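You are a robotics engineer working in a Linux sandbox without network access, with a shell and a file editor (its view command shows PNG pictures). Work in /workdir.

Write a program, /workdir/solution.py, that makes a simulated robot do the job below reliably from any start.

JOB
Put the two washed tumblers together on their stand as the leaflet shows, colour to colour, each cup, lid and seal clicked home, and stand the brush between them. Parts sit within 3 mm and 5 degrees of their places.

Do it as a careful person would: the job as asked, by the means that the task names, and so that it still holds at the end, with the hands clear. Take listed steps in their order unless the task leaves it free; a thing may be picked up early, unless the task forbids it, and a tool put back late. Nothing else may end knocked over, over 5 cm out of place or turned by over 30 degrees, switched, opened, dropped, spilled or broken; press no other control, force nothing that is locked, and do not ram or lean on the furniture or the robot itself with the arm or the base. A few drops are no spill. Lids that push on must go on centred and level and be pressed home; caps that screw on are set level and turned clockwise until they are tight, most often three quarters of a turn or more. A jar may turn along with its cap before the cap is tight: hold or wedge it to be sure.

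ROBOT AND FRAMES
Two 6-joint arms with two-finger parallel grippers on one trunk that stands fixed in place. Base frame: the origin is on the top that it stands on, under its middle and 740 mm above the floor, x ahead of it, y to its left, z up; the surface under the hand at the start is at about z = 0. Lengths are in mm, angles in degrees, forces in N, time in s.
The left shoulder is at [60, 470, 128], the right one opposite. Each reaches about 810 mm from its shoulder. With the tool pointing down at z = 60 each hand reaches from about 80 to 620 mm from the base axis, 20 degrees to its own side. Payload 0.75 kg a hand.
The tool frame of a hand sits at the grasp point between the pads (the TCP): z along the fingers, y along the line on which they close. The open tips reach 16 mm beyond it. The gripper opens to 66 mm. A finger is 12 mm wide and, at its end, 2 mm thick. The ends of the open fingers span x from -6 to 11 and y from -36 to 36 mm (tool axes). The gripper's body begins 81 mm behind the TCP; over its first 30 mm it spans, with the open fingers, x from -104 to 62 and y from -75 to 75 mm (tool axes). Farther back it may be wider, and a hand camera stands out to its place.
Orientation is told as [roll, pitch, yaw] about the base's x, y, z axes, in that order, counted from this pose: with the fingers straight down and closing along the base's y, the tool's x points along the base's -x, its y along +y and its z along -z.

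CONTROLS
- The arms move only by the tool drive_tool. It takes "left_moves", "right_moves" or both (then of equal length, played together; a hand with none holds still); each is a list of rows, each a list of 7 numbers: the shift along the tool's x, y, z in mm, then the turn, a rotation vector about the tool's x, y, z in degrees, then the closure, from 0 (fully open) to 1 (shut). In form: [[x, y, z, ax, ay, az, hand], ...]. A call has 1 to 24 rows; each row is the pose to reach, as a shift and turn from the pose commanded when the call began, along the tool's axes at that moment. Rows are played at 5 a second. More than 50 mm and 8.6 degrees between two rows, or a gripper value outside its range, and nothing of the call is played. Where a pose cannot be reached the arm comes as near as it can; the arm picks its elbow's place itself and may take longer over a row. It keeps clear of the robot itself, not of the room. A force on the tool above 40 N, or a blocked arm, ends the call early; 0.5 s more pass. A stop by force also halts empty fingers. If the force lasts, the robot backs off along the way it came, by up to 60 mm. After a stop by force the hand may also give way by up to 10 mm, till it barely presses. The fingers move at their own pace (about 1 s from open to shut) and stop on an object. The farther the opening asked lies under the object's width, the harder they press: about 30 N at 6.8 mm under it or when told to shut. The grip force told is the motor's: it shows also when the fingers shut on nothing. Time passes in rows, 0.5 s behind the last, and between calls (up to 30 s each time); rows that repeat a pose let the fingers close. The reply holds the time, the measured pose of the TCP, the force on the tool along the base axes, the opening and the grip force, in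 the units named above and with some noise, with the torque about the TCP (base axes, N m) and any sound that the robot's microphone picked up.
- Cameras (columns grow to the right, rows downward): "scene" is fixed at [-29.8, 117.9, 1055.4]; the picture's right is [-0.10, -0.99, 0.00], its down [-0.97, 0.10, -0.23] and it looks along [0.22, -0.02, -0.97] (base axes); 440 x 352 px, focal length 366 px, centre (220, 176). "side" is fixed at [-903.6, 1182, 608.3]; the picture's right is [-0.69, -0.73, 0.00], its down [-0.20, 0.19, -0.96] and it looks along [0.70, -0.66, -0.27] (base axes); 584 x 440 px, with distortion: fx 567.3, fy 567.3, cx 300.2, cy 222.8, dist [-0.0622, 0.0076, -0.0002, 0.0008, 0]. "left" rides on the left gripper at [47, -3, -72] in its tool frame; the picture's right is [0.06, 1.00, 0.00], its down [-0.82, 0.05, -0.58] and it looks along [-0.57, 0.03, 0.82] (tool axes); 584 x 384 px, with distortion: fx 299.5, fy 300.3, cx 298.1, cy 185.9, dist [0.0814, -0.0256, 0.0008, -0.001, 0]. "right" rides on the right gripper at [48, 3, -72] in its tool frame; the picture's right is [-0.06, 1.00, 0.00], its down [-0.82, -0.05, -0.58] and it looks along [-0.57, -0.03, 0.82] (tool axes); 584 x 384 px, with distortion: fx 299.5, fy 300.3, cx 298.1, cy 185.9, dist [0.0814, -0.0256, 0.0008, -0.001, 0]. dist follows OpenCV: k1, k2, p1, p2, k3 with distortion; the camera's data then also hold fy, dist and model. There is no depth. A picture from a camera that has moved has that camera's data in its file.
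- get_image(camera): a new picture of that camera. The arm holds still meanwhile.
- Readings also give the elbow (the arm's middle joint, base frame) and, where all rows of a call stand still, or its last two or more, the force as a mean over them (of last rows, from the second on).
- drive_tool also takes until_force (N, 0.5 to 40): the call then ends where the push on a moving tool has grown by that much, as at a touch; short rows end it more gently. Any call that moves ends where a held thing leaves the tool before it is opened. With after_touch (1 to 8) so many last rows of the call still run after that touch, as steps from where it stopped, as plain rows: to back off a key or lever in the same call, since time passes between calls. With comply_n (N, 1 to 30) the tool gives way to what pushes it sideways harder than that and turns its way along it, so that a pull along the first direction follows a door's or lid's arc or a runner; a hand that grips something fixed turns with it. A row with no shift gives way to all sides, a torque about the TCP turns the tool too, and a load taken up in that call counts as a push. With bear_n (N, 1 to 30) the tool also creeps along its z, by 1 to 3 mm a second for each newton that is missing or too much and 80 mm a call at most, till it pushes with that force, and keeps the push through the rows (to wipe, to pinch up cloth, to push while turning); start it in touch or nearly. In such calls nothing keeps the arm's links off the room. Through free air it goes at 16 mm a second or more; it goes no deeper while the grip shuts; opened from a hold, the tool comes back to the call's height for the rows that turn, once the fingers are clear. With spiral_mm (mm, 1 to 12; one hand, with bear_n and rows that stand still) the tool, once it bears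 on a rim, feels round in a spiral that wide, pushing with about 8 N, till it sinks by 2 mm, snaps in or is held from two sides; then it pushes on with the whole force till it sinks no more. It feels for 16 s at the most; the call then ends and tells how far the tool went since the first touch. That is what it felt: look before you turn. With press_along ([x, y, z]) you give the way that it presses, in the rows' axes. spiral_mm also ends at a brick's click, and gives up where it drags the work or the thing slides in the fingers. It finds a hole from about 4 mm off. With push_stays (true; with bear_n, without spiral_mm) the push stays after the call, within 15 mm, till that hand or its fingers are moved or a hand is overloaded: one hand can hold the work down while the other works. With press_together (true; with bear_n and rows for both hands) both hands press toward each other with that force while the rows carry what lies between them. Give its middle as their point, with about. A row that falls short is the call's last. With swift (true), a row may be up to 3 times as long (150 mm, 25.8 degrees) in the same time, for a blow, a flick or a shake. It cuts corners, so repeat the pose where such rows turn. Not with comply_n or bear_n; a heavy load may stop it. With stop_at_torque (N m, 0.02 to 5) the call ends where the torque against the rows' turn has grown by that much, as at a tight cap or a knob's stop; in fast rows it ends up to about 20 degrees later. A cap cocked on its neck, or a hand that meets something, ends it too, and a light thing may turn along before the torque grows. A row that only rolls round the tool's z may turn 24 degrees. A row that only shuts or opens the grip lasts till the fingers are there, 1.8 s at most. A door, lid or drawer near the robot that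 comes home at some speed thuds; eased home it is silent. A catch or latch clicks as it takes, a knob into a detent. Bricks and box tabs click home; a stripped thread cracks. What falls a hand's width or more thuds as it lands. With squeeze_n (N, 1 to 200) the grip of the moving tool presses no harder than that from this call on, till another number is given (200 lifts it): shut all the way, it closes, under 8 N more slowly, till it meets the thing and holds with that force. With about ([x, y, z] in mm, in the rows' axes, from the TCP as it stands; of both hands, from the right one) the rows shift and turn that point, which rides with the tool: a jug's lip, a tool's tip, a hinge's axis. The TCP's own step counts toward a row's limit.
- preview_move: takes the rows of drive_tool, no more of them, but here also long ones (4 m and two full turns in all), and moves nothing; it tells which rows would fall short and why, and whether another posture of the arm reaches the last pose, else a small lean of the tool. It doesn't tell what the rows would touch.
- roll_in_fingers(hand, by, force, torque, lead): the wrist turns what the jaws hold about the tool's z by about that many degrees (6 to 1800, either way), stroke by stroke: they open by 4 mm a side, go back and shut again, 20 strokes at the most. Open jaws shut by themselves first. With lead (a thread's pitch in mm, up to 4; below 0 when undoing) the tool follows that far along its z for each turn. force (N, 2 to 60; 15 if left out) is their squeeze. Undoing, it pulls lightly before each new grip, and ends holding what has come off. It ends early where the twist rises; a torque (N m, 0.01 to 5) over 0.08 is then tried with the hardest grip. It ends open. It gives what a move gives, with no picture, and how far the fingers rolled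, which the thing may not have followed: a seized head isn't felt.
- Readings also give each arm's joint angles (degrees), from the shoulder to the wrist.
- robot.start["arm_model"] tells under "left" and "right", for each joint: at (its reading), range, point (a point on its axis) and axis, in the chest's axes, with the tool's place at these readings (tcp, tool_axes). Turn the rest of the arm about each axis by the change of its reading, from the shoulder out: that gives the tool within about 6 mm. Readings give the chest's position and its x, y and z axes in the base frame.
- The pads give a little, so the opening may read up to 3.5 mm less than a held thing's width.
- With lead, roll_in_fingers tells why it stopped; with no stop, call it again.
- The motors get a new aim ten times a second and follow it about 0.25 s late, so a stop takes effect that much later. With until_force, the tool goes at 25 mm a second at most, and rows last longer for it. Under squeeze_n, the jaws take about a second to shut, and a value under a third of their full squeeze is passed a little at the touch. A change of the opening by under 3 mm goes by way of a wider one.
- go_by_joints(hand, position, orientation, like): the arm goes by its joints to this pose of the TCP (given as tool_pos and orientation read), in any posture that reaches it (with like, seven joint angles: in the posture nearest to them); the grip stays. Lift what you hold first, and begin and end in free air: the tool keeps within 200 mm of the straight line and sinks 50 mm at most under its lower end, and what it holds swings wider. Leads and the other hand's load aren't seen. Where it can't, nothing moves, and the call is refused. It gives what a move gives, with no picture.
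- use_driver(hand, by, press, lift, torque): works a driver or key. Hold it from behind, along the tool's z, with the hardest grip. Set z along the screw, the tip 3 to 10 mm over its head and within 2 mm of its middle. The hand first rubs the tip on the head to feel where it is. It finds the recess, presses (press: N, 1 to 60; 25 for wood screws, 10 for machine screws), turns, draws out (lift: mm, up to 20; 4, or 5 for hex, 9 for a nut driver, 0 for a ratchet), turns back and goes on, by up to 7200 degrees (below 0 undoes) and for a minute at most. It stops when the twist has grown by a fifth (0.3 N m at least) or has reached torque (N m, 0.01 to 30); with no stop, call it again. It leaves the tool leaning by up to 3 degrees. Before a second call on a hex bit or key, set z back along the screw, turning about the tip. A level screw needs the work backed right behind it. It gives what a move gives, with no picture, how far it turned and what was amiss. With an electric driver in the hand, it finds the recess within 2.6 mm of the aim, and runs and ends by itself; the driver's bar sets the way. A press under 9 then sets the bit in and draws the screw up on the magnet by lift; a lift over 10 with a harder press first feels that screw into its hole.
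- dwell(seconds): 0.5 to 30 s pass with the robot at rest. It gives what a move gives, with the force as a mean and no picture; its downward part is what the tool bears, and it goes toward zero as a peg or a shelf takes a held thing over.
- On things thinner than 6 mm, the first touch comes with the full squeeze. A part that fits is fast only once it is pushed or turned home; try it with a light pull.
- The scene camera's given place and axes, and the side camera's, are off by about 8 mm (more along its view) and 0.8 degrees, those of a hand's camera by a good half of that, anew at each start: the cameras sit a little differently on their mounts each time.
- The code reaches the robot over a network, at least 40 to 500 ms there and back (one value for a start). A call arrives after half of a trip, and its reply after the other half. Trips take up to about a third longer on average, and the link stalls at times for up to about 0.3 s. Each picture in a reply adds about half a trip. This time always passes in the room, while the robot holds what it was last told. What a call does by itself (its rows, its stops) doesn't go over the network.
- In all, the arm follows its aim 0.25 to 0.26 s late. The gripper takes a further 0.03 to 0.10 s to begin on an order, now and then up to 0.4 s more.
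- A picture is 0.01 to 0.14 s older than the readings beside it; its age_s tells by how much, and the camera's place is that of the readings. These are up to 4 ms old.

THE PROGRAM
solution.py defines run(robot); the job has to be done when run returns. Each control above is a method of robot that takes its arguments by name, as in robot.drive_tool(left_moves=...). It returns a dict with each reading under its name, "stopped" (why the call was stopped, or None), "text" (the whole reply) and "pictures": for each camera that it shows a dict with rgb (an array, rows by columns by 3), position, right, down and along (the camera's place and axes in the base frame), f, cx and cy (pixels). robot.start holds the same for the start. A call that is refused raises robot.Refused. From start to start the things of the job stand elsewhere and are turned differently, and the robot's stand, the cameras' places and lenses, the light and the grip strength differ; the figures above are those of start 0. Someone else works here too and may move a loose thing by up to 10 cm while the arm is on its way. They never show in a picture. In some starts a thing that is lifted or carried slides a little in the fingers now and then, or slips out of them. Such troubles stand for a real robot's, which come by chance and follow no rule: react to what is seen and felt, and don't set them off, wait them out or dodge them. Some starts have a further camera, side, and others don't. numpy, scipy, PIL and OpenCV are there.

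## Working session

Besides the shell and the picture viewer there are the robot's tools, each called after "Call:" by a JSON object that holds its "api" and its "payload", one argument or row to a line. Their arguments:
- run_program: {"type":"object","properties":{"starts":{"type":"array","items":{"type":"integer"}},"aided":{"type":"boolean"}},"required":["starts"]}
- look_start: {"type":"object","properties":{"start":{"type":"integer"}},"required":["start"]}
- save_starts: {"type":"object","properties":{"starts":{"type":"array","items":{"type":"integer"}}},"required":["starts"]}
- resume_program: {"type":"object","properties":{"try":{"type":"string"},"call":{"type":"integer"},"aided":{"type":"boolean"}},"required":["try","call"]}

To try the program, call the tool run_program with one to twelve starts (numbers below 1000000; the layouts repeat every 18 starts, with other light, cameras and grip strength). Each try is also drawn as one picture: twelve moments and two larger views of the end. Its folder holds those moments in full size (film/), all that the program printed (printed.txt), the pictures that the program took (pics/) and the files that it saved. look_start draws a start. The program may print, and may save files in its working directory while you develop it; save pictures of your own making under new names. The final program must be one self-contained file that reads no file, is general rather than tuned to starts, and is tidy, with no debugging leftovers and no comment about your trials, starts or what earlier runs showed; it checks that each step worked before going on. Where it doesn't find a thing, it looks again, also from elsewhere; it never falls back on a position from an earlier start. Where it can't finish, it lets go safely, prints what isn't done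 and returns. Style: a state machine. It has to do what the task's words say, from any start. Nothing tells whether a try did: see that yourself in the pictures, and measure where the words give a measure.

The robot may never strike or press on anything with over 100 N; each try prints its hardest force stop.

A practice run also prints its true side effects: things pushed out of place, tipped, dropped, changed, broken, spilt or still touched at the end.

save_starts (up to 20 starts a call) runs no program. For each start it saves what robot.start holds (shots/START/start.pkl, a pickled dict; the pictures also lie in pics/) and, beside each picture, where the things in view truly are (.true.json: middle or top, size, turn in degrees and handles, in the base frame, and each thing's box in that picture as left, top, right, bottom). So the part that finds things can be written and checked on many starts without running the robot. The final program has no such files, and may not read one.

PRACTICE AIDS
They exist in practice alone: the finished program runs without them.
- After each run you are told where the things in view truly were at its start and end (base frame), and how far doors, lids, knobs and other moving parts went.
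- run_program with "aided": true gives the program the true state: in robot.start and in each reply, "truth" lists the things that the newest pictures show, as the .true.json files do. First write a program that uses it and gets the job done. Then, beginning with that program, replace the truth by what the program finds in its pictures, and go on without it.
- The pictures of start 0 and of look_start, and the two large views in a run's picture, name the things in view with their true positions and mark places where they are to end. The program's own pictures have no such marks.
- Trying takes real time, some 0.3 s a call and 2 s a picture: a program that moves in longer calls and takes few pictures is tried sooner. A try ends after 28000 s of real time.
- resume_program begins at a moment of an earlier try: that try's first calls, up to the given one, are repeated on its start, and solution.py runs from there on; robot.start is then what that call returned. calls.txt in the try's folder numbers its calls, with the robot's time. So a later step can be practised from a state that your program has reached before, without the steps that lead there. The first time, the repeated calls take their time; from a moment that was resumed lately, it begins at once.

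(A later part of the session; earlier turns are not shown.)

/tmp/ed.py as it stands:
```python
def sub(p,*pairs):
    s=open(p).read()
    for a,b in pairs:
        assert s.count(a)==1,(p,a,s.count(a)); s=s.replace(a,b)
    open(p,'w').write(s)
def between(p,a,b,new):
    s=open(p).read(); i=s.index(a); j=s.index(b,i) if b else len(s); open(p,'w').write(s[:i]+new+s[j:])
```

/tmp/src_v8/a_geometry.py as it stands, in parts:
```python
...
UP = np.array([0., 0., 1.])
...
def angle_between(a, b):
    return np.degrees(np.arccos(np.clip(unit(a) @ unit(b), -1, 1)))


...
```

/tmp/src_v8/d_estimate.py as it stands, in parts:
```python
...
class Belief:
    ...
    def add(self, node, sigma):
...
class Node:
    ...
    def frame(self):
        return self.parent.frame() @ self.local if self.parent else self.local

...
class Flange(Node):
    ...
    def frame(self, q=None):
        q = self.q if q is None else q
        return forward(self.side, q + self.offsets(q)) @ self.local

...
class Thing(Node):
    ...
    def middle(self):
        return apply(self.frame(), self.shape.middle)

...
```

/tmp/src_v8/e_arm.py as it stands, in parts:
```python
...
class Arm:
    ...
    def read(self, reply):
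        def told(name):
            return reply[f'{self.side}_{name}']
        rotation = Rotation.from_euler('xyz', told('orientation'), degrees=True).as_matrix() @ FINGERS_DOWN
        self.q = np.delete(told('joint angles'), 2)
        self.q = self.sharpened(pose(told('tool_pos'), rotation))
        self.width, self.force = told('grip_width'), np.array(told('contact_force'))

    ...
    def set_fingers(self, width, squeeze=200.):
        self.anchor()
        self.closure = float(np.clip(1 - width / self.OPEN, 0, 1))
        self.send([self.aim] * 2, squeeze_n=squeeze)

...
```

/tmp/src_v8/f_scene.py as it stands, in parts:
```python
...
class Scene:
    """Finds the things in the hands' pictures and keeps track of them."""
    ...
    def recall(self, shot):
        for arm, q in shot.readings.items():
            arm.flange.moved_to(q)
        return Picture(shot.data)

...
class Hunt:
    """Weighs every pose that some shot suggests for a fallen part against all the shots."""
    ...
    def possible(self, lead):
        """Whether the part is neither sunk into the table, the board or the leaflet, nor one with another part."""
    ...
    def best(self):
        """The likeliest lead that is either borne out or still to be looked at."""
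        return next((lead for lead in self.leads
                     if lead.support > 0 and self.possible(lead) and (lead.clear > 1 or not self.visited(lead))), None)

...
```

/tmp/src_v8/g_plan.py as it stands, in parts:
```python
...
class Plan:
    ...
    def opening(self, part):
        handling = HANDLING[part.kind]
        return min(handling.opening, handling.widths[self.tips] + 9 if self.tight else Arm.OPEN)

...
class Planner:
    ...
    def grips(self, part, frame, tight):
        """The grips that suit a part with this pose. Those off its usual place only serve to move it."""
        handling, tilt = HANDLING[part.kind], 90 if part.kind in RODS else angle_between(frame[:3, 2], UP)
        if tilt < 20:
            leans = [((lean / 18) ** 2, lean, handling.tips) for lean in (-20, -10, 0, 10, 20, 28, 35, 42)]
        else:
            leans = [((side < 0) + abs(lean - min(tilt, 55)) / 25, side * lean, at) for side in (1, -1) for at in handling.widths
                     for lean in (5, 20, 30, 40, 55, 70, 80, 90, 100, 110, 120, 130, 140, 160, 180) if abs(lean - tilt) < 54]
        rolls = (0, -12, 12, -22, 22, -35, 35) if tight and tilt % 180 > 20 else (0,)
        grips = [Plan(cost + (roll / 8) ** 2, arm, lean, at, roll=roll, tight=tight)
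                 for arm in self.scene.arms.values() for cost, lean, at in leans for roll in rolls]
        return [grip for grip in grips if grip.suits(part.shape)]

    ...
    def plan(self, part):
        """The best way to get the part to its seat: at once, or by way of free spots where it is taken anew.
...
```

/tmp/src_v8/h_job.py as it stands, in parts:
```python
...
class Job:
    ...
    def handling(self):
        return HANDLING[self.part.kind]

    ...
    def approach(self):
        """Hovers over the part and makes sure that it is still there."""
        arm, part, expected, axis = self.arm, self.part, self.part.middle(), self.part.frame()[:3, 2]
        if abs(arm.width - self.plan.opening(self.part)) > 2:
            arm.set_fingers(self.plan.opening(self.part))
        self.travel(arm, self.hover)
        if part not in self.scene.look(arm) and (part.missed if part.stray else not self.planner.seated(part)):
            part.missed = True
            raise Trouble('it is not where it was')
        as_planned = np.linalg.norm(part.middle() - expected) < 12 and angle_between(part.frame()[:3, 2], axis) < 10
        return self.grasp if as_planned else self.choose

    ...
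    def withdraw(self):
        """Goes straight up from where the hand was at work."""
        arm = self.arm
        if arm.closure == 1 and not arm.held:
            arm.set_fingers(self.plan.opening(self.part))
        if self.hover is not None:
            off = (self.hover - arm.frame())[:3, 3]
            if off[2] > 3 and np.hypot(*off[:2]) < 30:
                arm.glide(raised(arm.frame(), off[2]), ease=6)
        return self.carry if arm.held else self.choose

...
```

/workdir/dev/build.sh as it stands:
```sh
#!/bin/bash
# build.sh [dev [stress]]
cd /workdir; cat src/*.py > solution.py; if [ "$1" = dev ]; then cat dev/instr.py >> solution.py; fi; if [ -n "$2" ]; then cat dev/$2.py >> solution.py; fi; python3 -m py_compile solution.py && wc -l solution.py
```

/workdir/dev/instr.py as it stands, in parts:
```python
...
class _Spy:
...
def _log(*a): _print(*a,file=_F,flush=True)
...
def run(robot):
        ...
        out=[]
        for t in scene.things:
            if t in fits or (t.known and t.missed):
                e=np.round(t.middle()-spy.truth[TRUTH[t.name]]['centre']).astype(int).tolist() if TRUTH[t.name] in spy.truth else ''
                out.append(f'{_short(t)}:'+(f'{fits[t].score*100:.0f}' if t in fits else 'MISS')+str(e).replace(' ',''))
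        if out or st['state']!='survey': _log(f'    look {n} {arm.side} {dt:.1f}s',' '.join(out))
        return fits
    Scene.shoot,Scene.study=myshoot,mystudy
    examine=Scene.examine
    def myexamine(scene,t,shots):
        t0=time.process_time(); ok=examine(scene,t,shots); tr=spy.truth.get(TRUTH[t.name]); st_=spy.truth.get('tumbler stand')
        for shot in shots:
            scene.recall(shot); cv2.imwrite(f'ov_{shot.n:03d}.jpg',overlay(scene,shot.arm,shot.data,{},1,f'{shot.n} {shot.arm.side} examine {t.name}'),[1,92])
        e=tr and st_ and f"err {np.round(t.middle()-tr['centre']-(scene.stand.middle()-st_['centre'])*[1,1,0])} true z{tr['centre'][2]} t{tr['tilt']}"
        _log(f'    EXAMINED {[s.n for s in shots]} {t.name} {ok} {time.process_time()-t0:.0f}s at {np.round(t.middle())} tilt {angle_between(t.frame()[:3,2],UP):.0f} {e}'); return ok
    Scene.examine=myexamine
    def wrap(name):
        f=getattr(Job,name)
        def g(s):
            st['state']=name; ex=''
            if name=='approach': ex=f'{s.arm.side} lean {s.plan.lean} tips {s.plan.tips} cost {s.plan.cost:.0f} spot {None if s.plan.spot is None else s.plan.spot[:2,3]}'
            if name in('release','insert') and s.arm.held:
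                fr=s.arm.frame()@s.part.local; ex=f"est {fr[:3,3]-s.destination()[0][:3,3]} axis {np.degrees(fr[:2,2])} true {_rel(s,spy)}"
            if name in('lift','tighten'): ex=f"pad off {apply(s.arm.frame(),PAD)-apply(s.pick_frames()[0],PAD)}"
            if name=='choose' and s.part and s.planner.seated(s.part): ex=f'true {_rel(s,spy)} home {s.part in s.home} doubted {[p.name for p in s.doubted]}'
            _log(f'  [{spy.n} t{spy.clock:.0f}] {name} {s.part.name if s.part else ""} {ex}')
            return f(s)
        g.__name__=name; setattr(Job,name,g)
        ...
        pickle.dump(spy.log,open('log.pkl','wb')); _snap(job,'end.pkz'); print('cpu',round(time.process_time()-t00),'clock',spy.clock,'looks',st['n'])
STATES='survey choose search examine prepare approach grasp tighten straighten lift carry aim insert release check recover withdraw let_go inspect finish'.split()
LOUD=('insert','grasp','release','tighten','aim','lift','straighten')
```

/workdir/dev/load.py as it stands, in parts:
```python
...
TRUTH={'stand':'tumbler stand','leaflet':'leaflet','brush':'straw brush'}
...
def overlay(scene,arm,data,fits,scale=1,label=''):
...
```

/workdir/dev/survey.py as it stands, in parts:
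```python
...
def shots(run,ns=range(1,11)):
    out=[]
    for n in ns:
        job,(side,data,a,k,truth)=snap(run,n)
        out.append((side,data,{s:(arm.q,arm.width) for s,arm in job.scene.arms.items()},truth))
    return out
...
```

```bash
cd /workdir && cat > /tmp/e.py <<'EOF'
exec(open('/workdir/dev/ed.py').read())
sub('src/h_job.py',("""        if arm.closure == 1 and not arm.held:
            arm.set_fingers(self.plan.opening(self.part))""","""        if arm.closure == 1 and not arm.held:
            arm.set_fingers(self.handling.opening)"""))
s=open('src/h_job.py').read().replace('self.plan.opening(self.part)','self.plan.opening(part)'); open('src/h_job.py','w').write(s)
sub('src/g_plan.py',("if tight and tilt % 180 > 20 else","if tight and 20 < tilt < 160 else"))
between('dev/instr.py',"    examine=Scene.examine\n","    def wrap(name):",'''    add=Hunt.add
    def myadd(h,shot):
        t0=time.process_time(); add(h,shot); tr=spy.truth.get(TRUTH[h.part.name]); st_=spy.truth.get('tumbler stand'); out=[]; best=h.best()
        for l in h.leads[:3]+([best] if best and not any(best is l for l in h.leads[:3]) else []):
            out.append(f"{'*' if l is best else ''}{np.round(h.middle(l)).astype(int).tolist()} t{angle_between(l.frame[:3,2],UP):.0f}{'p' if l.propped else ''} s{l.support:.0f} c{l.clear}{'' if h.possible(l) else ' X'}")
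        _log(f'    HUNT {shot.n} {shot.arm.side} {time.process_time()-t0:.0f}s true {tr and [round(v) for v in tr["centre"]]} t{tr and tr["tilt"]} |',' | '.join(out))
    Hunt.add=myadd
    adopt=Hunt.adopt
    def myadopt(h,lead):
        adopt(h,lead); t=h.part; scene=h.scene; tr=spy.truth.get(TRUTH[t.name]); st_=spy.truth.get('tumbler stand')
        for shot in h.shots[-3:]:
            scene.recall(shot); cv2.imwrite(f'ov_{shot.n:03d}.jpg',overlay(scene,shot.arm,shot.data,{},1,f'{shot.n} {shot.arm.side} hunt {t.name}'),[1,92])
        e=tr and st_ and f"err {np.round(t.middle()-tr['centre']-(scene.stand.middle()-st_['centre'])*[1,1,0])} true z{tr['centre'][2]} t{tr['tilt']}"
        _log(f'    ADOPTED {t.name} at {np.round(t.middle())} tilt {angle_between(t.frame()[:3,2],UP):.0f} {e}')
    Hunt.adopt=myadopt
''')
sub('dev/instr.py',("search examine prepare","search hunt prepare"))
EOF
cat dev/ed.py; python3 /tmp/e.py; grep -n "def wrap" dev/instr.py; grep -n "plan.opening" src/h_job.py; rm -f dev/exam.py dev/strays.py; dev/build.sh dev; cat dev/load.py | head -30
```

```text
def sub(p,*pairs):
    s=open(p).read()
    for a,b in pairs:
        assert s.count(a)==1,(p,a,s.count(a)); s=s.replace(a,b)
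    open(p,'w').write(s)
def between(p,a,b,new):
    s=open(p).read(); i=s.index(a); j=s.index(b,i) if b else len(s); open(p,'w').write(s[:i]+new+s[j:])
104:    def wrap(name):
333:        if abs(arm.width - self.plan.opening(part)) > 2:
334:            arm.set_fingers(self.plan.opening(part))
348:            arm.set_fingers(self.plan.opening(part))
360:        arm.set_fingers(self.plan.opening(part))
451:        arm.set_fingers(self.plan.opening(part))
2427 solution.py
"""exec the src files in one namespace, plus debugging helpers"""
import glob,pickle,json,sys,time,os
for _f in sorted(glob.glob('/workdir/src/*.py')): exec(compile(open(_f).read(),_f,'exec'))
np.set_printoptions(precision=2,suppress=True,linewidth=170)
TRUTH={'stand':'tumbler stand','leaflet':'leaflet','brush':'straw brush'}
for c in COLOURS:
    for k,n in dict(boot='silicone boot',cup='tumbler',lid='tumbler lid',seal='straw seal',straw='straw').items(): TRUTH[f'{c} {k}']=f'{c} {n}'
class Fake:
    def __init__(s,start): s.start=start
def overlay(scene,arm,data,fits,scale=1,label=''):
    im=cv2.resize(data['rgb'][::-1,::-1,::-1],None,fx=scale,fy=scale,interpolation=cv2.INTER_CUBIC).copy(); view=scene.view(arm); W=arm.lens.size-1
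    cs,_=cv2.findContours(view.mask[::-1,::-1].copy(),cv2.RETR_LIST,cv2.CHAIN_APPROX_SIMPLE); cv2.drawContours(im,[(c*scale).astype(np.int32) for c in cs],-1,(90,90,0),1)
    for t in scene.things:
        if not t.known: continue
        pts,_,_,sh=view.edges(t,t.frame())
        if not len(pts): continue
        u=(W-arm.lens.project(apply(inverse(view.camera)@t.frame(),pts))+.5)*scale-.5; f=fits.get(t); col=(255,0,255) if f else (0,0,255) if t.missed else (0,255,255)
        for p in u: cv2.circle(im,tuple(np.round(p*16).astype(int).tolist()),8,col,-1,cv2.LINE_AA,4)
        cv2.putText(im,t.kind[:3]+(f' {f.edge*100:.0f}/{f.paint*100:.0f}/{f.shown*100:.0f}' if f else ''),tuple(np.clip(u.min(0)-[0,3],[0,10],None).astype(int).tolist()),0,.38,(0,255,0),1,cv2.LINE_AA)
    if scene.leaflet.frame is not None:
        f=apply(inverse(view.camera),scene.leaflet.face()[[0,1,3,2]])
        for a,b in zip(f,np.roll(f,1,0)):
            P=np.linspace(a,b,40); P=P[P[:,2]>30]
            for p in (W-arm.lens.project(P))*scale: cv2.circle(im,tuple(np.clip(p,-99,9999).astype(int).tolist()),1,(255,255,0),-1)
    cv2.putText(im,label,(4,im.shape[0]-5),0,.45,(0,255,255),1,cv2.LINE_AA)
    return im
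def sheet(ims,cols,out='/tmp/m.png'):
    ims=ims+[ims[0]*0]*(-len(ims)%cols); cv2.imwrite(out,np.vstack([np.hstack(ims[i:i+cols]) for i in range(0,len(ims),cols)]))
def errors(scene,truth):
    out={}
```

```bash
cd /workdir && export OMP_NUM_THREADS=1 && (timeout 500 python3 dev/mock.py 0 1 2 3 4 5 6 7 8 > /tmp/mock_a.txt 2>&1 & timeout 500 python3 dev/mock.py 9 10 11 12 13 14 15 16 17 > /tmp/mock_b.txt 2>&1; wait); cat /tmp/mock_a.txt /tmp/mock_b.txt | cut -c1-260; dev/build.sh dev stress
```

```text
All parts are in their places.
0 tbo:L10(5) obo:L0(3) tcu:L10(2) ocu:L10(3) tli:L0(3) [L0] oli:R20(4) [R20] tse:L0(2) ose:R20(5) tst:R55(7) ost:R55(7) br:R55(8) | sim 427s calls 241 pics 84 cpu 16
All parts are in their places.
1 tbo:L0(3) obo:R10(4) tcu:L0(2) ocu:L10(2) tli:L0(2) [L0] oli:R10(3) [R10] tse:L0(2) ose:R10(3) tst:R55(6) ost:R55(7) br:R55(6) | sim 437s calls 243 pics 84 cpu 16
All parts are in their places.
2 tbo:R0(3) obo:R10(5) tcu:L20(4) ocu:R28(7) tli:L10(4) [L20] oli:R0(2) [R0] tse:L20(4) ose:R0(3) tst:R55(7) ost:R70(7) br:R70(8) | sim 429s calls 240 pics 84 cpu 14
All parts are in their places.
3 tbo:R10(6) obo:R0(3) tcu:L20(4) ocu:L42(16) tli:L20(5) [L20] oli:R10(2) [R0] tse:L20(5) ose:R0(2) tst:R55(7) ost:R80(8) br:R70(7) | sim 437s calls 241 pics 84 cpu 15
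All parts are in their places.
4 tbo:R0(3) obo:R0(3) tcu:R10(3) ocu:L0(6)> ocu:R10(2) tli:R20(5) [R0] oli:R10(3) [R0] tse:L20(7) ose:R0(3) tst:R55(7) ost:R70(7) br:R-55(18) | sim 476s calls 257 pics 91 cpu 17
All parts are in their places.
5 tbo:R0(2) obo:L0(9)> obo:R10(4) tcu:R10(3) ocu:L42(12) tli:R28(7) [R0] oli:R10(3) [R0] tse:R28(7) ose:R0(2) tst:R70(7) ost:R55(8) br:R55(7) | sim 489s calls 259 pics 91 cpu 20
All parts are in their places.
6 tbo:R0(3) obo:L0(3) tcu:L20(6) ocu:L0(3) tli:L28(8) [L28] oli:R10(3) [R10] tse:L28(10) ose:R0(3) tst:R55(7) ost:R70(9) br:R55(6) | sim 446s calls 245 pics 84 cpu 16
/workdir/src/e_arm.py:20: UserWarning: Gimbal lock detected. Setting third angle to zero since it is not possible to uniquely determine all angles.
  reply = getattr(self.robot, control)(**arguments)
All parts are in their places.
7 tbo:R0(4) obo:L35(15) tcu:R10(3) ocu:L35(13) tli:R10(3) [R0] oli:R10(4) [R0] tse:L20(5) ose:R-10(6) tst:R110(17) ost:R90(10) br:R55(6) | sim 461s calls 245 pics 84 cpu 14
All parts are in their places.
8 tbo:R0(3) obo:R20(9) tcu:R28(6) ocu:L35(10) tli:R28(8) [R0] oli:R10(3) [R0] tse:L0(7)> tse:R10(2) ose:R0(4) tst:R55(7) ost:R55(7) br:R55(6) | sim 459s calls 254 pics 91 cpu 16
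All parts are in their places.
9 tbo:R0(4) obo:R0(2) tcu:L10(4) ocu:L35(11) tli:L10(4) [L10] oli:R10(4) [R10] tse:L10(4) ose:R10(3) tst:R55(7) ost:R70(7) br:R55(7) | sim 415s calls 236 pics 84 cpu 16
/workdir/src/e_arm.py:20: UserWarning: Gimbal lock detected. Setting third angle to zero since it is not possible to uniquely determine all angles.
  reply = getattr(self.robot, control)(**arguments)
All parts are in their places.
10 tbo:R-10(3) obo:R0(2) tcu:R20(4) ocu:L28(6) tli:R20(5) [R0] oli:R10(3) [R0] tse:L35(10) ose:R0(3) tst:R55(7) ost:R90(9) br:R55(6) | sim 451s calls 245 pics 84 cpu 14
All parts are in their places.
11 tbo:R0(3) obo:R10(4) tcu:R35(8) ocu:L20(4) tli:R20(4) [R0] oli:R20(5) [R20] tse:L35(10) ose:R20(6) tst:R55(7) ost:R70(7) br:R55(5) | sim 432s calls 241 pics 84 cpu 15
All parts are in their places.
12 tbo:R0(2) obo:L20(9) tcu:L20(4) ocu:L20(5) tli:R10(3) [R0] oli:R10(4) [R0] tse:L20(5) ose:R0(3) tst:R55(7) ost:R80(8) br:R80(12) | sim 430s calls 238 pics 84 cpu 15
All parts are in their places.
13 tbo:R0(3) obo:R20(7) tcu:L10(3) ocu:L35(11) tli:L10(3) [L10] oli:R0(3) [R0] tse:L10(4) ose:R0(3) tst:R55(7) ost:R55(7) br:R55(6) | sim 437s calls 243 pics 84 cpu 15
All parts are in their places.
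14 tbo:R0(4) obo:L0(3) tcu:L35(8) ocu:L10(3) tli:R28(8) [R10] oli:R20(5) [R20] tse:L35(10) ose:R20(5) tst:R55(6) ost:R55(6) br:R55(5) | sim 441s calls 244 pics 84 cpu 14
All parts are in their places.
15 tbo:R0(3) obo:R0(3) tcu:R35(8) ocu:L28(6) tli:R28(7) [R0] oli:R0(3) [R0] tse:L0(7)> tse:R10(2) ose:R0(3) tst:R90(10) ost:R100(12) br:R-100(12) | sim 477s calls 260 pics 91 cpu 17
All parts are in their places.
16 tbo:L10(5) obo:L-10(4) tcu:L10(3) ocu:L0(2) tli:L10(4) [L20] oli:R10(3) [R10] tse:L20(5) ose:R0(4) tst:R55(7) ost:R55(7) br:R55(6) | sim 436s calls 242 pics 84 cpu 16
All parts are in their places.
17 tbo:R10(3) obo:R-20(9) tcu:L10(3) ocu:L20(4) tli:L10(3) [L10] oli:R10(4) [R20] tse:L10(3) ose:R20(6) tst:R55(7) ost:R55(7) br:R55(7) | sim 422s calls 239 pics 84 cpu 14
2461 solution.py
```

Call:
{"api": "run_program", "payload": {
  "starts": [48,50,59,61,62,65,66,67,68,69,70,71],
  "aided": true
}}

```text
start 48: the program ran to its end; ended at 777 s after 471 calls; force stops 0; side effects: none; picture: runs/027_start48/film.png
truly, at the start (base frame, mm): tumbler stand middle [297.0, -75.0, 29.0], turned 3.0 degrees; teal silicone boot middle [191.0, -247.0, 15.0], turned 58.0 degrees; teal straw middle [322.0, -542.0, 18.0], turned -64.0 degrees; orange silicone boot middle [223.0, 310.0, 15.0], turned 26.0 degrees; orange straw middle [284.0, -463.0, 18.0], turned -64.0 degrees; straw brush middle [320.0, -493.0, 19.0], turned -64.0 degrees; teal tumbler middle [348.0, 44.0, 53.0], turned -107.0 degrees; teal tumbler lid middle [217.0, 96.0, 11.0], turned 50.0 degrees; teal straw seal middle [335.0, 126.0, 10.0], turned 166.0 degrees; orange tumbler middle [445.0, 137.0, 53.0], turned -68.0 degrees; orange tumbler lid middle [413.0,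 -241.0, 11.0], turned -64.0 degrees; orange straw seal middle [325.0, -337.0, 10.0], turned -36.0 degrees; leaflet middle [571.0, -154.0, 133.0], turned -91.0 degrees
truly, at the end (base frame, mm): tumbler stand middle [297.0, -75.0, 29.0], turned 3.0 degrees; teal silicone boot middle [242.0, -85.0, 27.0], turned 67.0 degrees; teal straw middle [241.0, -85.0, 106.0], turned -75.0 degrees; orange silicone boot middle [353.0, -78.0, 27.0], turned 19.0 degrees; orange straw middle [353.0, -78.0, 106.0], turned 30.0 degrees; straw brush middle [295.0, -45.0, 99.0], turned 29.0 degrees; teal tumbler middle [242.0, -85.0, 69.0], turned -109.0 degrees; teal tumbler lid middle [242.0, -85.0, 123.0], turned 41.0 degrees; teal straw seal middle [242.0, -85.0, 136.0], turned 143.0 degrees; orange tumbler middle [353.0, -78.0, 69.0], turned -103.0 degrees; orange tumbler lid middle [353.0, -78.0, 123.0], turned -130.0 degrees; orange straw seal middle [353.0, -78.0, 136.0], turned -21.0 degrees; straw rest middle [303.0, -502.0, 10.0], turned -64.0 degrees; leaflet middle [571.0, -154.0, 133.0], turned -91.0 degrees
[192 carry] carry (orange lid): dev drop
[415 carry] carry (brush): dev drop
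[471 finish] All parts are in their places.
[471 finish] cpu 109 clock 776.5 looks 115

start 50: the program ran to its end; ended at 1514 s after 613 calls; force stops 0; side effects: tu orange lid on the floor; picture: runs/027_start50/film.png
truly, at the start (base frame, mm): tumbler stand middle [405.0, -29.0, 29.0], turned 119.0 degrees; teal silicone boot middle [187.0, -168.0, 15.0], turned -50.0 degrees; teal straw middle [265.0, -481.0, 18.0], turned -85.0 degrees; orange silicone boot middle [207.0, 191.0, 15.0], turned 91.0 degrees; orange straw middle [257.0, -393.0, 18.0], turned -85.0 degrees; straw brush middle [280.0, -435.0, 19.0], turned -85.0 degrees; teal tumbler middle [416.0, 143.0, 53.0], turned -95.0 degrees; teal tumbler lid middle [315.0, 157.0, 11.0], turned 165.0 degrees; teal straw seal middle [300.0, 251.0, 10.0], turned -88.0 degrees; orange tumbler middle [464.0, 266.0, 53.0], turned -112.0 degrees; orange tumbler lid middle [354.0, -189.0, 11.0], turned -93.0 degrees; orange straw seal middle [285.0, -204.0, 10.0], turned -64.0 degrees; leaflet middle [625.0, -86.0, 133.0], turned -88.0 degrees
truly, at the end (base frame, mm): tumbler stand middle [405.0, -29.0, 29.0], turned 119.0 degrees; teal silicone boot middle [439.0, -75.0, 27.0], turned 140.0 degrees; teal straw middle [438.0, -75.0, 106.0], turned -31.0 degrees; orange silicone boot middle [383.0, 23.0, 27.0], turned 98.0 degrees; orange straw middle [257.0, -393.0, 18.0], turned -85.0 degrees; straw brush middle [379.0, -44.0, 99.0], turned -96.0 degrees; teal tumbler middle [439.0, -75.0, 69.0], turned -115.0 degrees; teal tumbler lid middle [439.0, -75.0, 123.0], turned -138.0 degrees; teal straw seal middle [439.0, -75.0, 136.0], turned 160.0 degrees; orange tumbler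 middle [383.0, 23.0, 69.0], turned -169.0 degrees; orange tumbler lid middle [688.0, 2257.0, -729.0], turned 145.0 degrees; orange straw seal middle [285.0, -204.0, 10.0], turned -64.0 degrees; straw rest middle [261.0, -437.0, 10.0], turned -85.0 degrees
[27 carry] carry (teal boot): dev drop
[135 carry] carry (orange cup): dev drop
[173 carry] carry (orange cup): stopped in row 1 (left hand): the held thing left the tool; the commanded pose is now the measured one
[268 carry] carry (teal lid): dev drop
[333 carry] carry (orange lid): dev drop
[398 hunt] hunt (orange lid): it is nowhere to be seen
[452 hunt] hunt (orange lid): it is nowhere to be seen
[504 hunt] hunt (orange lid): it is nowhere to be seen
[613 finish] Not done: orange lid, orange seal, orange straw
[613 finish] cpu 537 clock 1514.1 looks 209

start 59: the program ran to its end; ended at 1425 s after 721 calls; force stops 0; side effects: none; picture: runs/027_start59/film.png
truly, at the start (base frame, mm): tumbler stand middle [352.0, -117.0, 29.0], turned 0.0 degrees; teal silicone boot middle [166.0, 22.0, 15.0], turned 12.0 degrees; teal straw middle [294.0, -454.0, 18.0], turned -120.0 degrees; orange silicone boot middle [200.0, 247.0, 15.0], turned -120.0 degrees; orange straw middle [338.0, -378.0, 18.0], turned -120.0 degrees; straw brush middle [333.0, -424.0, 19.0], turned -120.0 degrees; teal tumbler middle [309.0, 9.0, 53.0], turned -108.0 degrees; teal tumbler lid middle [393.0, 102.0, 11.0], turned 115.0 degrees; teal straw seal middle [304.0, 140.0, 10.0], turned 73.0 degrees; orange tumbler middle [495.0, 209.0, 53.0], turned -62.0 degrees; orange tumbler lid middle [413.0, -270.0, 11.0], turned -88.0 degrees; orange straw seal middle [270.0, -269.0, 10.0], turned -82.0 degrees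; leaflet middle [587.0, -75.0, 133.0], turned -90.0 degrees; straw rest middle [316.0, -416.0, 10.0], turned -120.0 degrees
truly, at the end (base frame, mm): tumbler stand middle [352.0, -116.0, 29.0], turned 0.0 degrees; teal silicone boot middle [295.0, -121.0, 27.0], turned -19.0 degrees; teal straw middle [294.0, -122.0, 106.0], turned -2.0 degrees; orange silicone boot middle [407.0, -123.0, 27.0], turned -120.0 degrees; orange straw middle [482.0, -123.0, 4.0], turned -177.0 degrees; straw brush middle [351.0, -86.0, 99.0], turned -7.0 degrees; teal tumbler middle [295.0, -121.0, 69.0], turned -135.0 degrees; teal tumbler lid middle [295.0, -121.0, 123.0], turned 76.0 degrees; teal straw seal middle [295.0, -121.0, 136.0], turned 61.0 degrees; orange tumbler middle [407.0, -123.0, 69.0], turned -96.0 degrees; orange tumbler lid middle [407.0, -123.0, 123.0], turned -77.0 degrees; orange straw seal middle [407.0, -123.0, 136.0], turned -75.0 degrees; straw rest middle [316.0, -416.0, 10.0], turned -120.0 degrees
[53 carry] carry (orange boot): stopped in row 9 (left hand): the held thing left the tool; the commanded pose is now the measured one
[110 carry] carry (teal cup): dev drop
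[161 carry] carry (orange cup): dev drop
[315 carry] carry (orange seal): dev drop
[424 carry] carry (orange straw): dev drop
[431 prepare] prepare (orange straw): no hand can take it to its place
[436 prepare] prepare (orange straw): no hand can take it to its place
[492 prepare] prepare (orange straw): no hand can take it to its place
[502 prepare] prepare (orange straw): no hand can take it to its place
[509 prepare] prepare (orange straw): no hand can take it to its place
[515 prepare] prepare (orange straw): no hand can take it to its place
[571 prepare] prepare (orange straw): no hand can take it to its place
[581 prepare] prepare (orange straw): no hand can take it to its place
[586 prepare] prepare (orange straw): no hand can take it to its place
[591 prepare] prepare (orange straw): no hand can take it to its place
[647 prepare] prepare (orange straw): no hand can take it to its place
[721 finish] Not done: orange straw
[721 finish] cpu 505 clock 1425.3 looks 246

start 61: the program ran to its end; ended at 1095 s after 606 calls; force stops 0; side effects: none; picture: runs/027_start61/film.png
truly, at the start (base frame, mm): tumbler stand middle [298.0, -117.0, 29.0], turned -93.0 degrees; teal silicone boot middle [148.0, -237.0, 15.0], turned 152.0 degrees; teal straw middle [332.0, -521.0, 18.0], turned -97.0 degrees; orange silicone boot middle [446.0, 235.0, 15.0], turned 136.0 degrees; orange straw middle [343.0, -433.0, 18.0], turned -97.0 degrees; straw brush middle [356.0, -478.0, 19.0], turned -97.0 degrees; teal tumbler middle [283.0, 70.0, 53.0], turned -86.0 degrees; teal tumbler lid middle [180.0, 50.0, 11.0], turned -116.0 degrees; teal straw seal middle [290.0, 229.0, 10.0], turned 38.0 degrees; orange tumbler middle [485.0, 120.0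, 53.0], turned -87.0 degrees; orange tumbler lid middle [373.0, -330.0, 11.0], turned -98.0 degrees; orange straw seal middle [402.0, -246.0, 10.0], turned -81.0 degrees; leaflet middle [540.0, -148.0, 133.0], turned -92.0 degrees; straw rest middle [337.0, -477.0, 10.0], turned -97.0 degrees
truly, at the end (base frame, mm): tumbler stand middle [299.0, -117.0, 29.0], turned -93.0 degrees; teal silicone boot middle [296.0, -59.0, 27.0], turned 42.0 degrees; teal straw middle [296.0, -58.0, 106.0], turned 122.0 degrees; orange silicone boot middle [291.0, -171.0, 27.0], turned 19.0 degrees; orange straw middle [290.0, -172.0, 106.0], turned 31.0 degrees; straw brush middle [330.0, -118.0, 99.0], turned -126.0 degrees; teal tumbler middle [296.0, -59.0, 69.0], turned -99.0 degrees; teal tumbler lid middle [296.0, -59.0, 123.0], turned -167.0 degrees; teal straw seal middle [296.0, -59.0, 136.0], turned 11.0 degrees; orange tumbler middle [291.0, -171.0, 69.0], turned -86.0 degrees; orange tumbler lid middle [291.0, -171.0, 123.0], turned -79.0 degrees; orange straw seal middle [291.0, -171.0, 136.0], turned 153.0 degrees; straw rest middle [337.0, -476.0, 10.0], turned -97.0 degrees; leaflet middle [540.0, -148.0, 133.0], turned -92.0 degrees
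[26 carry] carry (teal boot): dev drop
[68 carry] carry (orange boot): dev drop
[175 carry] carry (orange cup): dev drop
[239 carry] carry (teal lid): dev drop
[507 carry] carry (brush): dev drop
[517 prepare] prepare (brush): no hand can take it to its place
[606 finish] All parts are in their places.
[606 finish] cpu 229 clock 1095.2 looks 158

start 62: the program ran to its end; ended at 1078 s after 520 calls; force stops 0; side effects: none; picture: runs/027_start62/film.png
truly, at the start (base frame, mm): tumbler stand middle [377.0, -157.0, 29.0], turned -172.0 degrees; teal silicone boot middle [150.0, -266.0, 15.0], turned 137.0 degrees; teal straw middle [272.0, -455.0, 18.0], turned -104.0 degrees; orange silicone boot middle [62.0, 127.0, 15.0], turned -26.0 degrees; orange straw middle [294.0, -370.0, 18.0], turned -104.0 degrees; straw brush middle [301.0, -416.0, 19.0], turned -104.0 degrees; teal tumbler middle [449.0, 34.0, 53.0], turned -104.0 degrees; teal tumbler lid middle [285.0, 169.0, 11.0], turned -49.0 degrees; teal straw seal middle [321.0, 284.0, 10.0], turned -110.0 degrees; orange tumbler middle [402.0, 137.0, 53.0], turned -31.0 degrees; orange tumbler lid middle [439.0, -284.0, 11.0], turned -103.0 degrees; orange straw seal middle [347.0, -266.0, 10.0], turned -56.0 degrees; leaflet middle [607.0, -104.0, 133.0], turned -87.0 degrees; straw rest middle [283.0, -413.0, 10.0], turned -104.0 degrees
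truly, at the end (base frame, mm): tumbler stand middle [377.0, -157.0, 29.0], turned -172.0 degrees; teal silicone boot middle [431.0, -143.0, 27.0], turned 162.0 degrees; teal straw middle [432.0, -143.0, 106.0], turned -105.0 degrees; orange silicone boot middle [321.0, -159.0, 27.0], turned -138.0 degrees; orange straw middle [322.0, -158.0, 106.0], turned -60.0 degrees; straw brush middle [382.0, -188.0, 99.0], turned 111.0 degrees; teal tumbler middle [431.0, -143.0, 69.0], turned -101.0 degrees; teal tumbler lid middle [431.0, -143.0, 123.0], turned -79.0 degrees; teal straw seal middle [431.0, -143.0, 136.0], turned 161.0 degrees; orange tumbler middle [321.0, -159.0, 69.0], turned -48.0 degrees; orange tumbler lid middle [321.0, -159.0, 123.0], turned -94.0 degrees; orange straw seal middle [321.0, -159.0, 136.0], turned 25.0 degrees; straw rest middle [283.0, -412.0, 10.0], turned -104.0 degrees
[28 carry] carry (teal boot): dev drop
[258 carry] carry (teal seal): dev drop
[341 carry] carry (orange seal): dev drop
[460 carry] carry (brush): dev drop
[520 finish] All parts are in their places.
[520 finish] cpu 173 clock 1078.2 looks 134

start 65: the program ran to its end; ended at 951 s after 561 calls; force stops 0; side effects: none; picture: runs/027_start65/film.png
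truly, at the start (base frame, mm): tumbler stand middle [390.0, -56.0, 29.0], turned 69.0 degrees; teal silicone boot middle [219.0, -62.0, 15.0], turned -12.0 degrees; teal straw middle [271.0, -447.0, 18.0], turned -92.0 degrees; orange silicone boot middle [235.0, -155.0, 15.0], turned 100.0 degrees; orange straw middle [274.0, -359.0, 18.0], turned -92.0 degrees; straw brush middle [291.0, -403.0, 19.0], turned -92.0 degrees; teal tumbler middle [351.0, 133.0, 53.0], turned -88.0 degrees; teal tumbler lid middle [204.0, 129.0, 11.0], turned -86.0 degrees; teal straw seal middle [256.0, 231.0, 10.0], turned -128.0 degrees; orange tumbler middle [465.0, 226.0, 53.0], turned 156.0 degrees; orange tumbler lid middle [427.0, -231.0, 11.0], turned -111.0 degrees; orange straw seal middle [323.0, -271.0, 10.0], turned -84.0 degrees; leaflet middle [595.0, -59.0, 133.0], turned -92.0 degrees; straw rest middle [272.0, -403.0, 10.0], turned -92.0 degrees
truly, at the end (base frame, mm): tumbler stand middle [390.0, -56.0, 29.0], turned 69.0 degrees; teal silicone boot middle [377.0, -110.0, 27.0], turned 2.0 degrees; teal straw middle [378.0, -110.0, 106.0], turned -95.0 degrees; orange silicone boot middle [417.0, -5.0, 27.0], turned 90.0 degrees; orange straw middle [418.0, -5.0, 106.0], turned -59.0 degrees; straw brush middle [361.0, -45.0, 99.0], turned 95.0 degrees; teal tumbler middle [377.0, -110.0, 69.0], turned -78.0 degrees; teal tumbler lid middle [377.0, -110.0, 123.0], turned -110.0 degrees; teal straw seal middle [377.0, -110.0, 136.0], turned 135.0 degrees; orange tumbler middle [417.0, -5.0, 69.0], turned 131.0 degrees; orange tumbler lid middle [417.0, -5.0, 123.0], turned -86.0 degrees; orange straw seal middle [417.0, -5.0, 136.0], turned -79.0 degrees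; straw rest middle [272.0, -404.0, 10.0], turned -91.0 degrees
[51 carry] carry (orange boot): dev drop
[109 carry] carry (teal cup): dev drop
[140 aim] aim (teal cup): it has swung in the fingers
[218 carry] carry (teal lid): dev drop
[266 approach] approach (orange lid): it is not where it was
[475 carry] carry (brush): dev drop
[561 finish] All parts are in their places.
[561 finish] cpu 184 clock 950.5 looks 138

start 66: the program ran to its end; ended at 820 s after 487 calls; force stops 0; side effects: none; picture: runs/027_start66/film.png
truly, at the start (base frame, mm): tumbler stand middle [297.0, -75.0, 29.0], turned 3.0 degrees; teal silicone boot middle [190.0, -247.0, 15.0], turned 58.0 degrees; teal straw middle [322.0, -542.0, 18.0], turned -64.0 degrees; orange silicone boot middle [223.0, 310.0, 15.0], turned 26.0 degrees; orange straw middle [283.0, -463.0, 18.0], turned -64.0 degrees; straw brush middle [319.0, -493.0, 19.0], turned -64.0 degrees; teal tumbler middle [348.0, 43.0, 53.0], turned -107.0 degrees; teal tumbler lid middle [217.0, 96.0, 11.0], turned 50.0 degrees; teal straw seal middle [335.0, 125.0, 10.0], turned 166.0 degrees; orange tumbler middle [445.0, 136.0, 53.0], turned -68.0 degrees; orange tumbler lid middle [413.0, -241.0, 11.0], turned -64.0 degrees; orange straw seal middle [325.0, -337.0, 10.0], turned -36.0 degrees; leaflet middle [571.0, -154.0, 133.0], turned -91.0 degrees
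truly, at the end (base frame, mm): tumbler stand middle [297.0, -75.0, 29.0], turned 3.0 degrees; teal silicone boot middle [242.0, -84.0, 27.0], turned 56.0 degrees; teal straw middle [243.0, -83.0, 106.0], turned -75.0 degrees; orange silicone boot middle [354.0, -78.0, 27.0], turned 18.0 degrees; orange straw middle [354.0, -79.0, 106.0], turned 30.0 degrees; straw brush middle [296.0, -45.0, 99.0], turned -137.0 degrees; teal tumbler middle [242.0, -84.0, 69.0], turned -109.0 degrees; teal tumbler lid middle [242.0, -84.0, 123.0], turned 40.0 degrees; teal straw seal middle [242.0, -84.0, 136.0], turned 146.0 degrees; orange tumbler middle [354.0, -78.0, 69.0], turned -94.0 degrees; orange tumbler lid middle [354.0, -78.0, 123.0], turned -18.0 degrees; orange straw seal middle [354.0, -78.0, 136.0], turned 179.0 degrees; straw rest middle [302.0, -502.0, 10.0], turned -64.0 degrees
[178 carry] carry (orange lid): dev drop
[317 carry] carry (orange seal): dev drop
[487 finish] All parts are in their places.
[487 finish] cpu 130 clock 819.9 looks 127

start 67: the program ran to its end; ended at 981 s after 576 calls; force stops 0; side effects: none; picture: runs/027_start67/film.png
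truly, at the start (base frame, mm): tumbler stand middle [314.0, -93.0, 29.0], turned -97.0 degrees; teal silicone boot middle [173.0, -143.0, 15.0], turned 54.0 degrees; teal straw middle [243.0, -436.0, 18.0], turned -108.0 degrees; orange silicone boot middle [141.0, 169.0, 15.0], turned 51.0 degrees; orange straw middle [270.0, -353.0, 18.0], turned -108.0 degrees; straw brush middle [274.0, -400.0, 19.0], turned -108.0 degrees; teal tumbler middle [341.0, 118.0, 53.0], turned -107.0 degrees; teal tumbler lid middle [241.0, 148.0, 11.0], turned -133.0 degrees; teal straw seal middle [446.0, 318.0, 10.0], turned -54.0 degrees; orange tumbler middle [344.0, 226.0, 53.0], turned -45.0 degrees; orange tumbler lid middle [376.0, -247.0, 11.0], turned -88.0 degrees; orange straw seal middle [212.0, -252.0, 10.0], turned -65.0 degrees; leaflet middle [560.0, -52.0, 133.0], turned -93.0 degrees; straw rest middle [256.0, -394.0, 10.0], turned -108.0 degrees
truly, at the end (base frame, mm): tumbler stand middle [314.0, -93.0, 29.0], turned -97.0 degrees; teal silicone boot middle [315.0, -35.0, 27.0], turned 120.0 degrees; teal straw middle [316.0, -35.0, 106.0], turned -90.0 degrees; orange silicone boot middle [302.0, -147.0, 27.0], turned 21.0 degrees; orange straw middle [302.0, -146.0, 106.0], turned -60.0 degrees; straw brush middle [345.0, -97.0, 99.0], turned -82.0 degrees; teal tumbler middle [315.0, -35.0, 69.0], turned -116.0 degrees; teal tumbler lid middle [315.0, -35.0, 123.0], turned -131.0 degrees; teal straw seal middle [315.0, -35.0, 136.0], turned -99.0 degrees; orange tumbler middle [302.0, -147.0, 69.0], turned -83.0 degrees; orange tumbler lid middle [302.0, -147.0, 123.0], turned -75.0 degrees; orange straw seal middle [302.0, -147.0, 136.0], turned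 -138.0 degrees; straw rest middle [256.0, -395.0, 10.0], turned -108.0 degrees
[26 carry] carry (teal boot): dev drop
[134 carry] carry (orange cup): dev drop
[284 carry] carry (orange seal): stopped in row 9 (right hand): the held thing left the tool; the commanded pose is now the measured one
[426 carry] carry (brush): dev drop
[463 carry] carry (brush): stopped in row 1 (right hand): the held thing left the tool; the commanded pose is now the measured one
[576 finish] All parts are in their places.
[576 finish] cpu 226 clock 981.3 looks 157

start 68: the program ran to its end; ended at 986 s after 500 calls; force stops 0; side effects: none; picture: runs/027_start68/film.png
truly, at the start (base frame, mm): tumbler stand middle [405.0, -29.0, 29.0], turned 119.0 degrees; teal silicone boot middle [187.0, -168.0, 15.0], turned -50.0 degrees; teal straw middle [265.0, -481.0, 18.0], turned -85.0 degrees; orange silicone boot middle [207.0, 191.0, 15.0], turned 91.0 degrees; orange straw middle [257.0, -393.0, 18.0], turned -85.0 degrees; straw brush middle [280.0, -435.0, 19.0], turned -85.0 degrees; teal tumbler middle [416.0, 143.0, 53.0], turned -95.0 degrees; teal tumbler lid middle [315.0, 157.0, 11.0], turned 165.0 degrees; teal straw seal middle [300.0, 251.0, 10.0], turned -88.0 degrees; orange tumbler middle [464.0, 266.0, 53.0], turned -112.0 degrees; orange tumbler lid middle [354.0, -189.0, 11.0], turned -93.0 degrees; orange straw seal middle [285.0, -204.0, 10.0], turned -64.0 degrees; leaflet middle [625.0, -86.0, 133.0], turned -88.0 degrees
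truly, at the end (base frame, mm): tumbler stand middle [405.0, -29.0, 29.0], turned 119.0 degrees; teal silicone boot middle [438.0, -74.0, 27.0], turned -1.0 degrees; teal straw middle [438.0, -75.0, 106.0], turned -31.0 degrees; orange silicone boot middle [384.0, 23.0, 27.0], turned -45.0 degrees; orange straw middle [383.0, 23.0, 106.0], turned -45.0 degrees; straw brush middle [379.0, -43.0, 99.0], turned -91.0 degrees; teal tumbler middle [438.0, -74.0, 69.0], turned -112.0 degrees; teal tumbler lid middle [438.0, -74.0, 123.0], turned 161.0 degrees; teal straw seal middle [438.0, -74.0, 136.0], turned 15.0 degrees; orange tumbler middle [384.0, 23.0, 69.0], turned -152.0 degrees; orange tumbler lid middle [384.0, 23.0, 123.0], turned -71.0 degrees; orange straw seal middle [384.0, 23.0, 136.0], turned -55.0 degrees; straw rest middle [261.0, -437.0, 10.0], turned -85.0 degrees
[55 carry] carry (orange boot): dev drop
[274 carry] carry (teal seal): dev drop
[500 finish] All parts are in their places.
[500 finish] cpu 145 clock 985.5 looks 127

start 69: the program ran to its end; ended at 955 s after 540 calls; force stops 0; side effects: none; picture: runs/027_start69/film.png
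truly, at the start (base frame, mm): tumbler stand middle [341.0, -138.0, 29.0], turned 60.0 degrees; teal silicone boot middle [169.0, -291.0, 15.0], turned 122.0 degrees; teal straw middle [455.0, -513.0, 18.0], turned -58.0 degrees; orange silicone boot middle [248.0, 23.0, 15.0], turned -173.0 degrees; orange straw middle [408.0, -438.0, 18.0], turned -58.0 degrees; straw brush middle [447.0, -465.0, 19.0], turned -58.0 degrees; teal tumbler middle [408.0, 98.0, 53.0], turned -95.0 degrees; teal tumbler lid middle [254.0, 164.0, 11.0], turned 67.0 degrees; teal straw seal middle [479.0, 291.0, 10.0], turned 37.0 degrees; orange tumbler middle [416.0, 190.0, 53.0], turned -58.0 degrees; orange tumbler lid middle [436.0, -334.0, 11.0], turned -95.0 degrees; orange straw seal middle [242.0, -333.0, 10.0], turned -63.0 degrees; leaflet middle [611.0, -153.0, 133.0], turned -85.0 degrees; straw rest middle [431.0, -475.0, 10.0], turned -58.0 degrees
truly, at the end (base frame, mm): tumbler stand middle [341.0, -138.0, 29.0], turned 60.0 degrees; teal silicone boot middle [318.0, -189.0, 27.0], turned 124.0 degrees; teal straw middle [318.0, -189.0, 106.0], turned 2.0 degrees; orange silicone boot middle [374.0, -91.0, 27.0], turned 171.0 degrees; orange straw middle [375.0, -92.0, 106.0], turned -90.0 degrees; straw brush middle [314.0, -122.0, 99.0], turned -124.0 degrees; teal tumbler middle [318.0, -189.0, 69.0], turned -109.0 degrees; teal tumbler lid middle [318.0, -189.0, 123.0], turned 33.0 degrees; teal straw seal middle [318.0, -189.0, 136.0], turned -21.0 degrees; orange tumbler middle [374.0, -91.0, 69.0], turned -84.0 degrees; orange tumbler lid middle [374.0, -91.0, 123.0], turned -93.0 degrees; orange straw seal middle [374.0, -91.0, 136.0], turned -128.0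 degrees; straw rest middle [428.0, -473.0, 10.0], turned -58.0 degrees
[111 carry] carry (orange cup): stopped in row 13 (left hand): the held thing left the tool; the commanded pose is now the measured one
[319 carry] carry (orange seal): dev drop
[350 prepare] prepare (orange seal): no hand can take it to its place
[445 carry] carry (orange straw): dev drop
[540 finish] All parts are in their places.
[540 finish] cpu 255 clock 954.6 looks 140

start 70: the program ran to its end; ended at 1010 s after 591 calls; force stops 0; side effects: none; picture: runs/027_start70/film.png
truly, at the start (base frame, mm): tumbler stand middle [277.0, -12.0, 29.0], turned 141.0 degrees; teal silicone boot middle [458.0, 40.0, 15.0], turned 38.0 degrees; teal straw middle [224.0, -357.0, 18.0], turned -114.0 degrees; orange silicone boot middle [234.0, 154.0, 15.0], turned 160.0 degrees; orange straw middle [260.0, -277.0, 18.0], turned -114.0 degrees; straw brush middle [260.0, -324.0, 19.0], turned -114.0 degrees; teal tumbler middle [332.0, 192.0, 53.0], turned -33.0 degrees; teal tumbler lid middle [306.0, 357.0, 11.0], turned -97.0 degrees; teal straw seal middle [355.0, 441.0, 10.0], turned -112.0 degrees; orange tumbler middle [406.0, 289.0, 53.0], turned -93.0 degrees; orange tumbler lid middle [454.0, -145.0, 11.0], turned 31.0 degrees; orange straw seal middle [265.0, -159.0, 10.0], turned -94.0 degrees; leaflet middle [622.0, 111.0, 133.0], turned -88.0 degrees; straw rest middle [242.0, -317.0, 10.0], turned -114.0 degrees
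truly, at the end (base frame, mm): tumbler stand middle [277.0, -12.0, 29.0], turned 141.0 degrees; teal silicone boot middle [324.0, -42.0, 27.0], turned 25.0 degrees; teal straw middle [323.0, -42.0, 106.0], turned -91.0 degrees; orange silicone boot middle [238.0, 27.0, 27.0], turned -162.0 degrees; orange straw middle [237.0, 27.0, 106.0], turned -32.0 degrees; straw brush middle [256.0, -37.0, 99.0], turned 98.0 degrees; teal tumbler middle [324.0, -42.0, 69.0], turned -40.0 degrees; teal tumbler lid middle [324.0, -42.0, 123.0], turned -123.0 degrees; teal straw seal middle [324.0, -42.0, 136.0], turned 178.0 degrees; orange tumbler middle [238.0, 27.0, 69.0], turned -135.0 degrees; orange tumbler lid middle [238.0, 27.0, 123.0], turned -69.0 degrees; orange straw seal middle [238.0, 27.0, 136.0], turned -52.0 degrees; straw rest middle [242.0, -317.0, 10.0], turned -114.0 degrees
[37 carry] carry (teal boot): dev drop
[87 carry] carry (orange boot): dev drop
[128 carry] carry (teal cup): the left hand cannot reach its goal
[243 carry] carry (orange lid): dev drop
[289 approach] approach (teal seal): it is not where it was
[441 carry] carry (orange straw): dev drop
[501 carry] carry (brush): dev drop
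[529 grasp] grasp (brush): the fingers did not close on it
[591 finish] All parts are in their places.
[591 finish] cpu 220 clock 1010.3 looks 149

start 71: the program ran to its end; ended at 1152 s after 587 calls; force stops 0; side effects: none; picture: runs/027_start71/film.png
truly, at the start (base frame, mm): tumbler stand middle [361.0, -7.0, 29.0], turned -2.0 degrees; teal silicone boot middle [287.0, -159.0, 15.0], turned 150.0 degrees; teal straw middle [315.0, -450.0, 18.0], turned -88.0 degrees; orange silicone boot middle [85.0, 52.0, 15.0], turned -1.0 degrees; orange straw middle [312.0, -362.0, 18.0], turned -88.0 degrees; straw brush middle [332.0, -405.0, 19.0], turned -88.0 degrees; teal tumbler middle [370.0, 116.0, 53.0], turned -110.0 degrees; teal tumbler lid middle [248.0, 245.0, 11.0], turned 174.0 degrees; teal straw seal middle [484.0, 305.0, 10.0], turned -103.0 degrees; orange tumbler middle [464.0, 230.0, 53.0], turned -101.0 degrees; orange tumbler lid middle [416.0, -217.0, 11.0], turned 160.0 degrees; orange straw seal middle [387.0, -302.0, 10.0], turned -84.0 degrees; leaflet middle [598.0, -33.0, 133.0], turned -90.0 degrees; straw rest middle [313.0, -406.0, 10.0], turned -88.0 degrees
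truly, at the end (base frame, mm): tumbler stand middle [362.0, -6.0, 29.0], turned -2.0 degrees; teal silicone boot middle [305.0, -10.0, 27.0], turned 154.0 degrees; teal straw middle [306.0, -10.0, 106.0], turned 0.0 degrees; orange silicone boot middle [417.0, -13.0, 27.0], turned -90.0 degrees; orange straw middle [417.0, -13.0, 106.0], turned 15.0 degrees; straw brush middle [363.0, 26.0, 99.0], turned -21.0 degrees; teal tumbler middle [305.0, -10.0, 69.0], turned -165.0 degrees; teal tumbler lid middle [305.0, -10.0, 123.0], turned 178.0 degrees; teal straw seal middle [305.0, -10.0, 136.0], turned -104.0 degrees; orange tumbler middle [417.0, -13.0, 69.0], turned -126.0 degrees; orange tumbler lid middle [417.0, -13.0, 123.0], turned -63.0 degrees; orange straw seal middle [417.0, -13.0, 136.0], turned -92.0 degrees; straw rest middle [313.0, -405.0, 10.0], turned -89.0 degrees
[86 carry] carry (teal cup): dev drop
[191 carry] carry (teal lid): dev drop
[251 carry] carry (orange lid): dev drop
[368 carry] carry (orange seal): dev drop
[438 carry] carry (teal straw): dev drop
[587 finish] All parts are in their places.
[587 finish] cpu 177 clock 1151.5 looks 151
```

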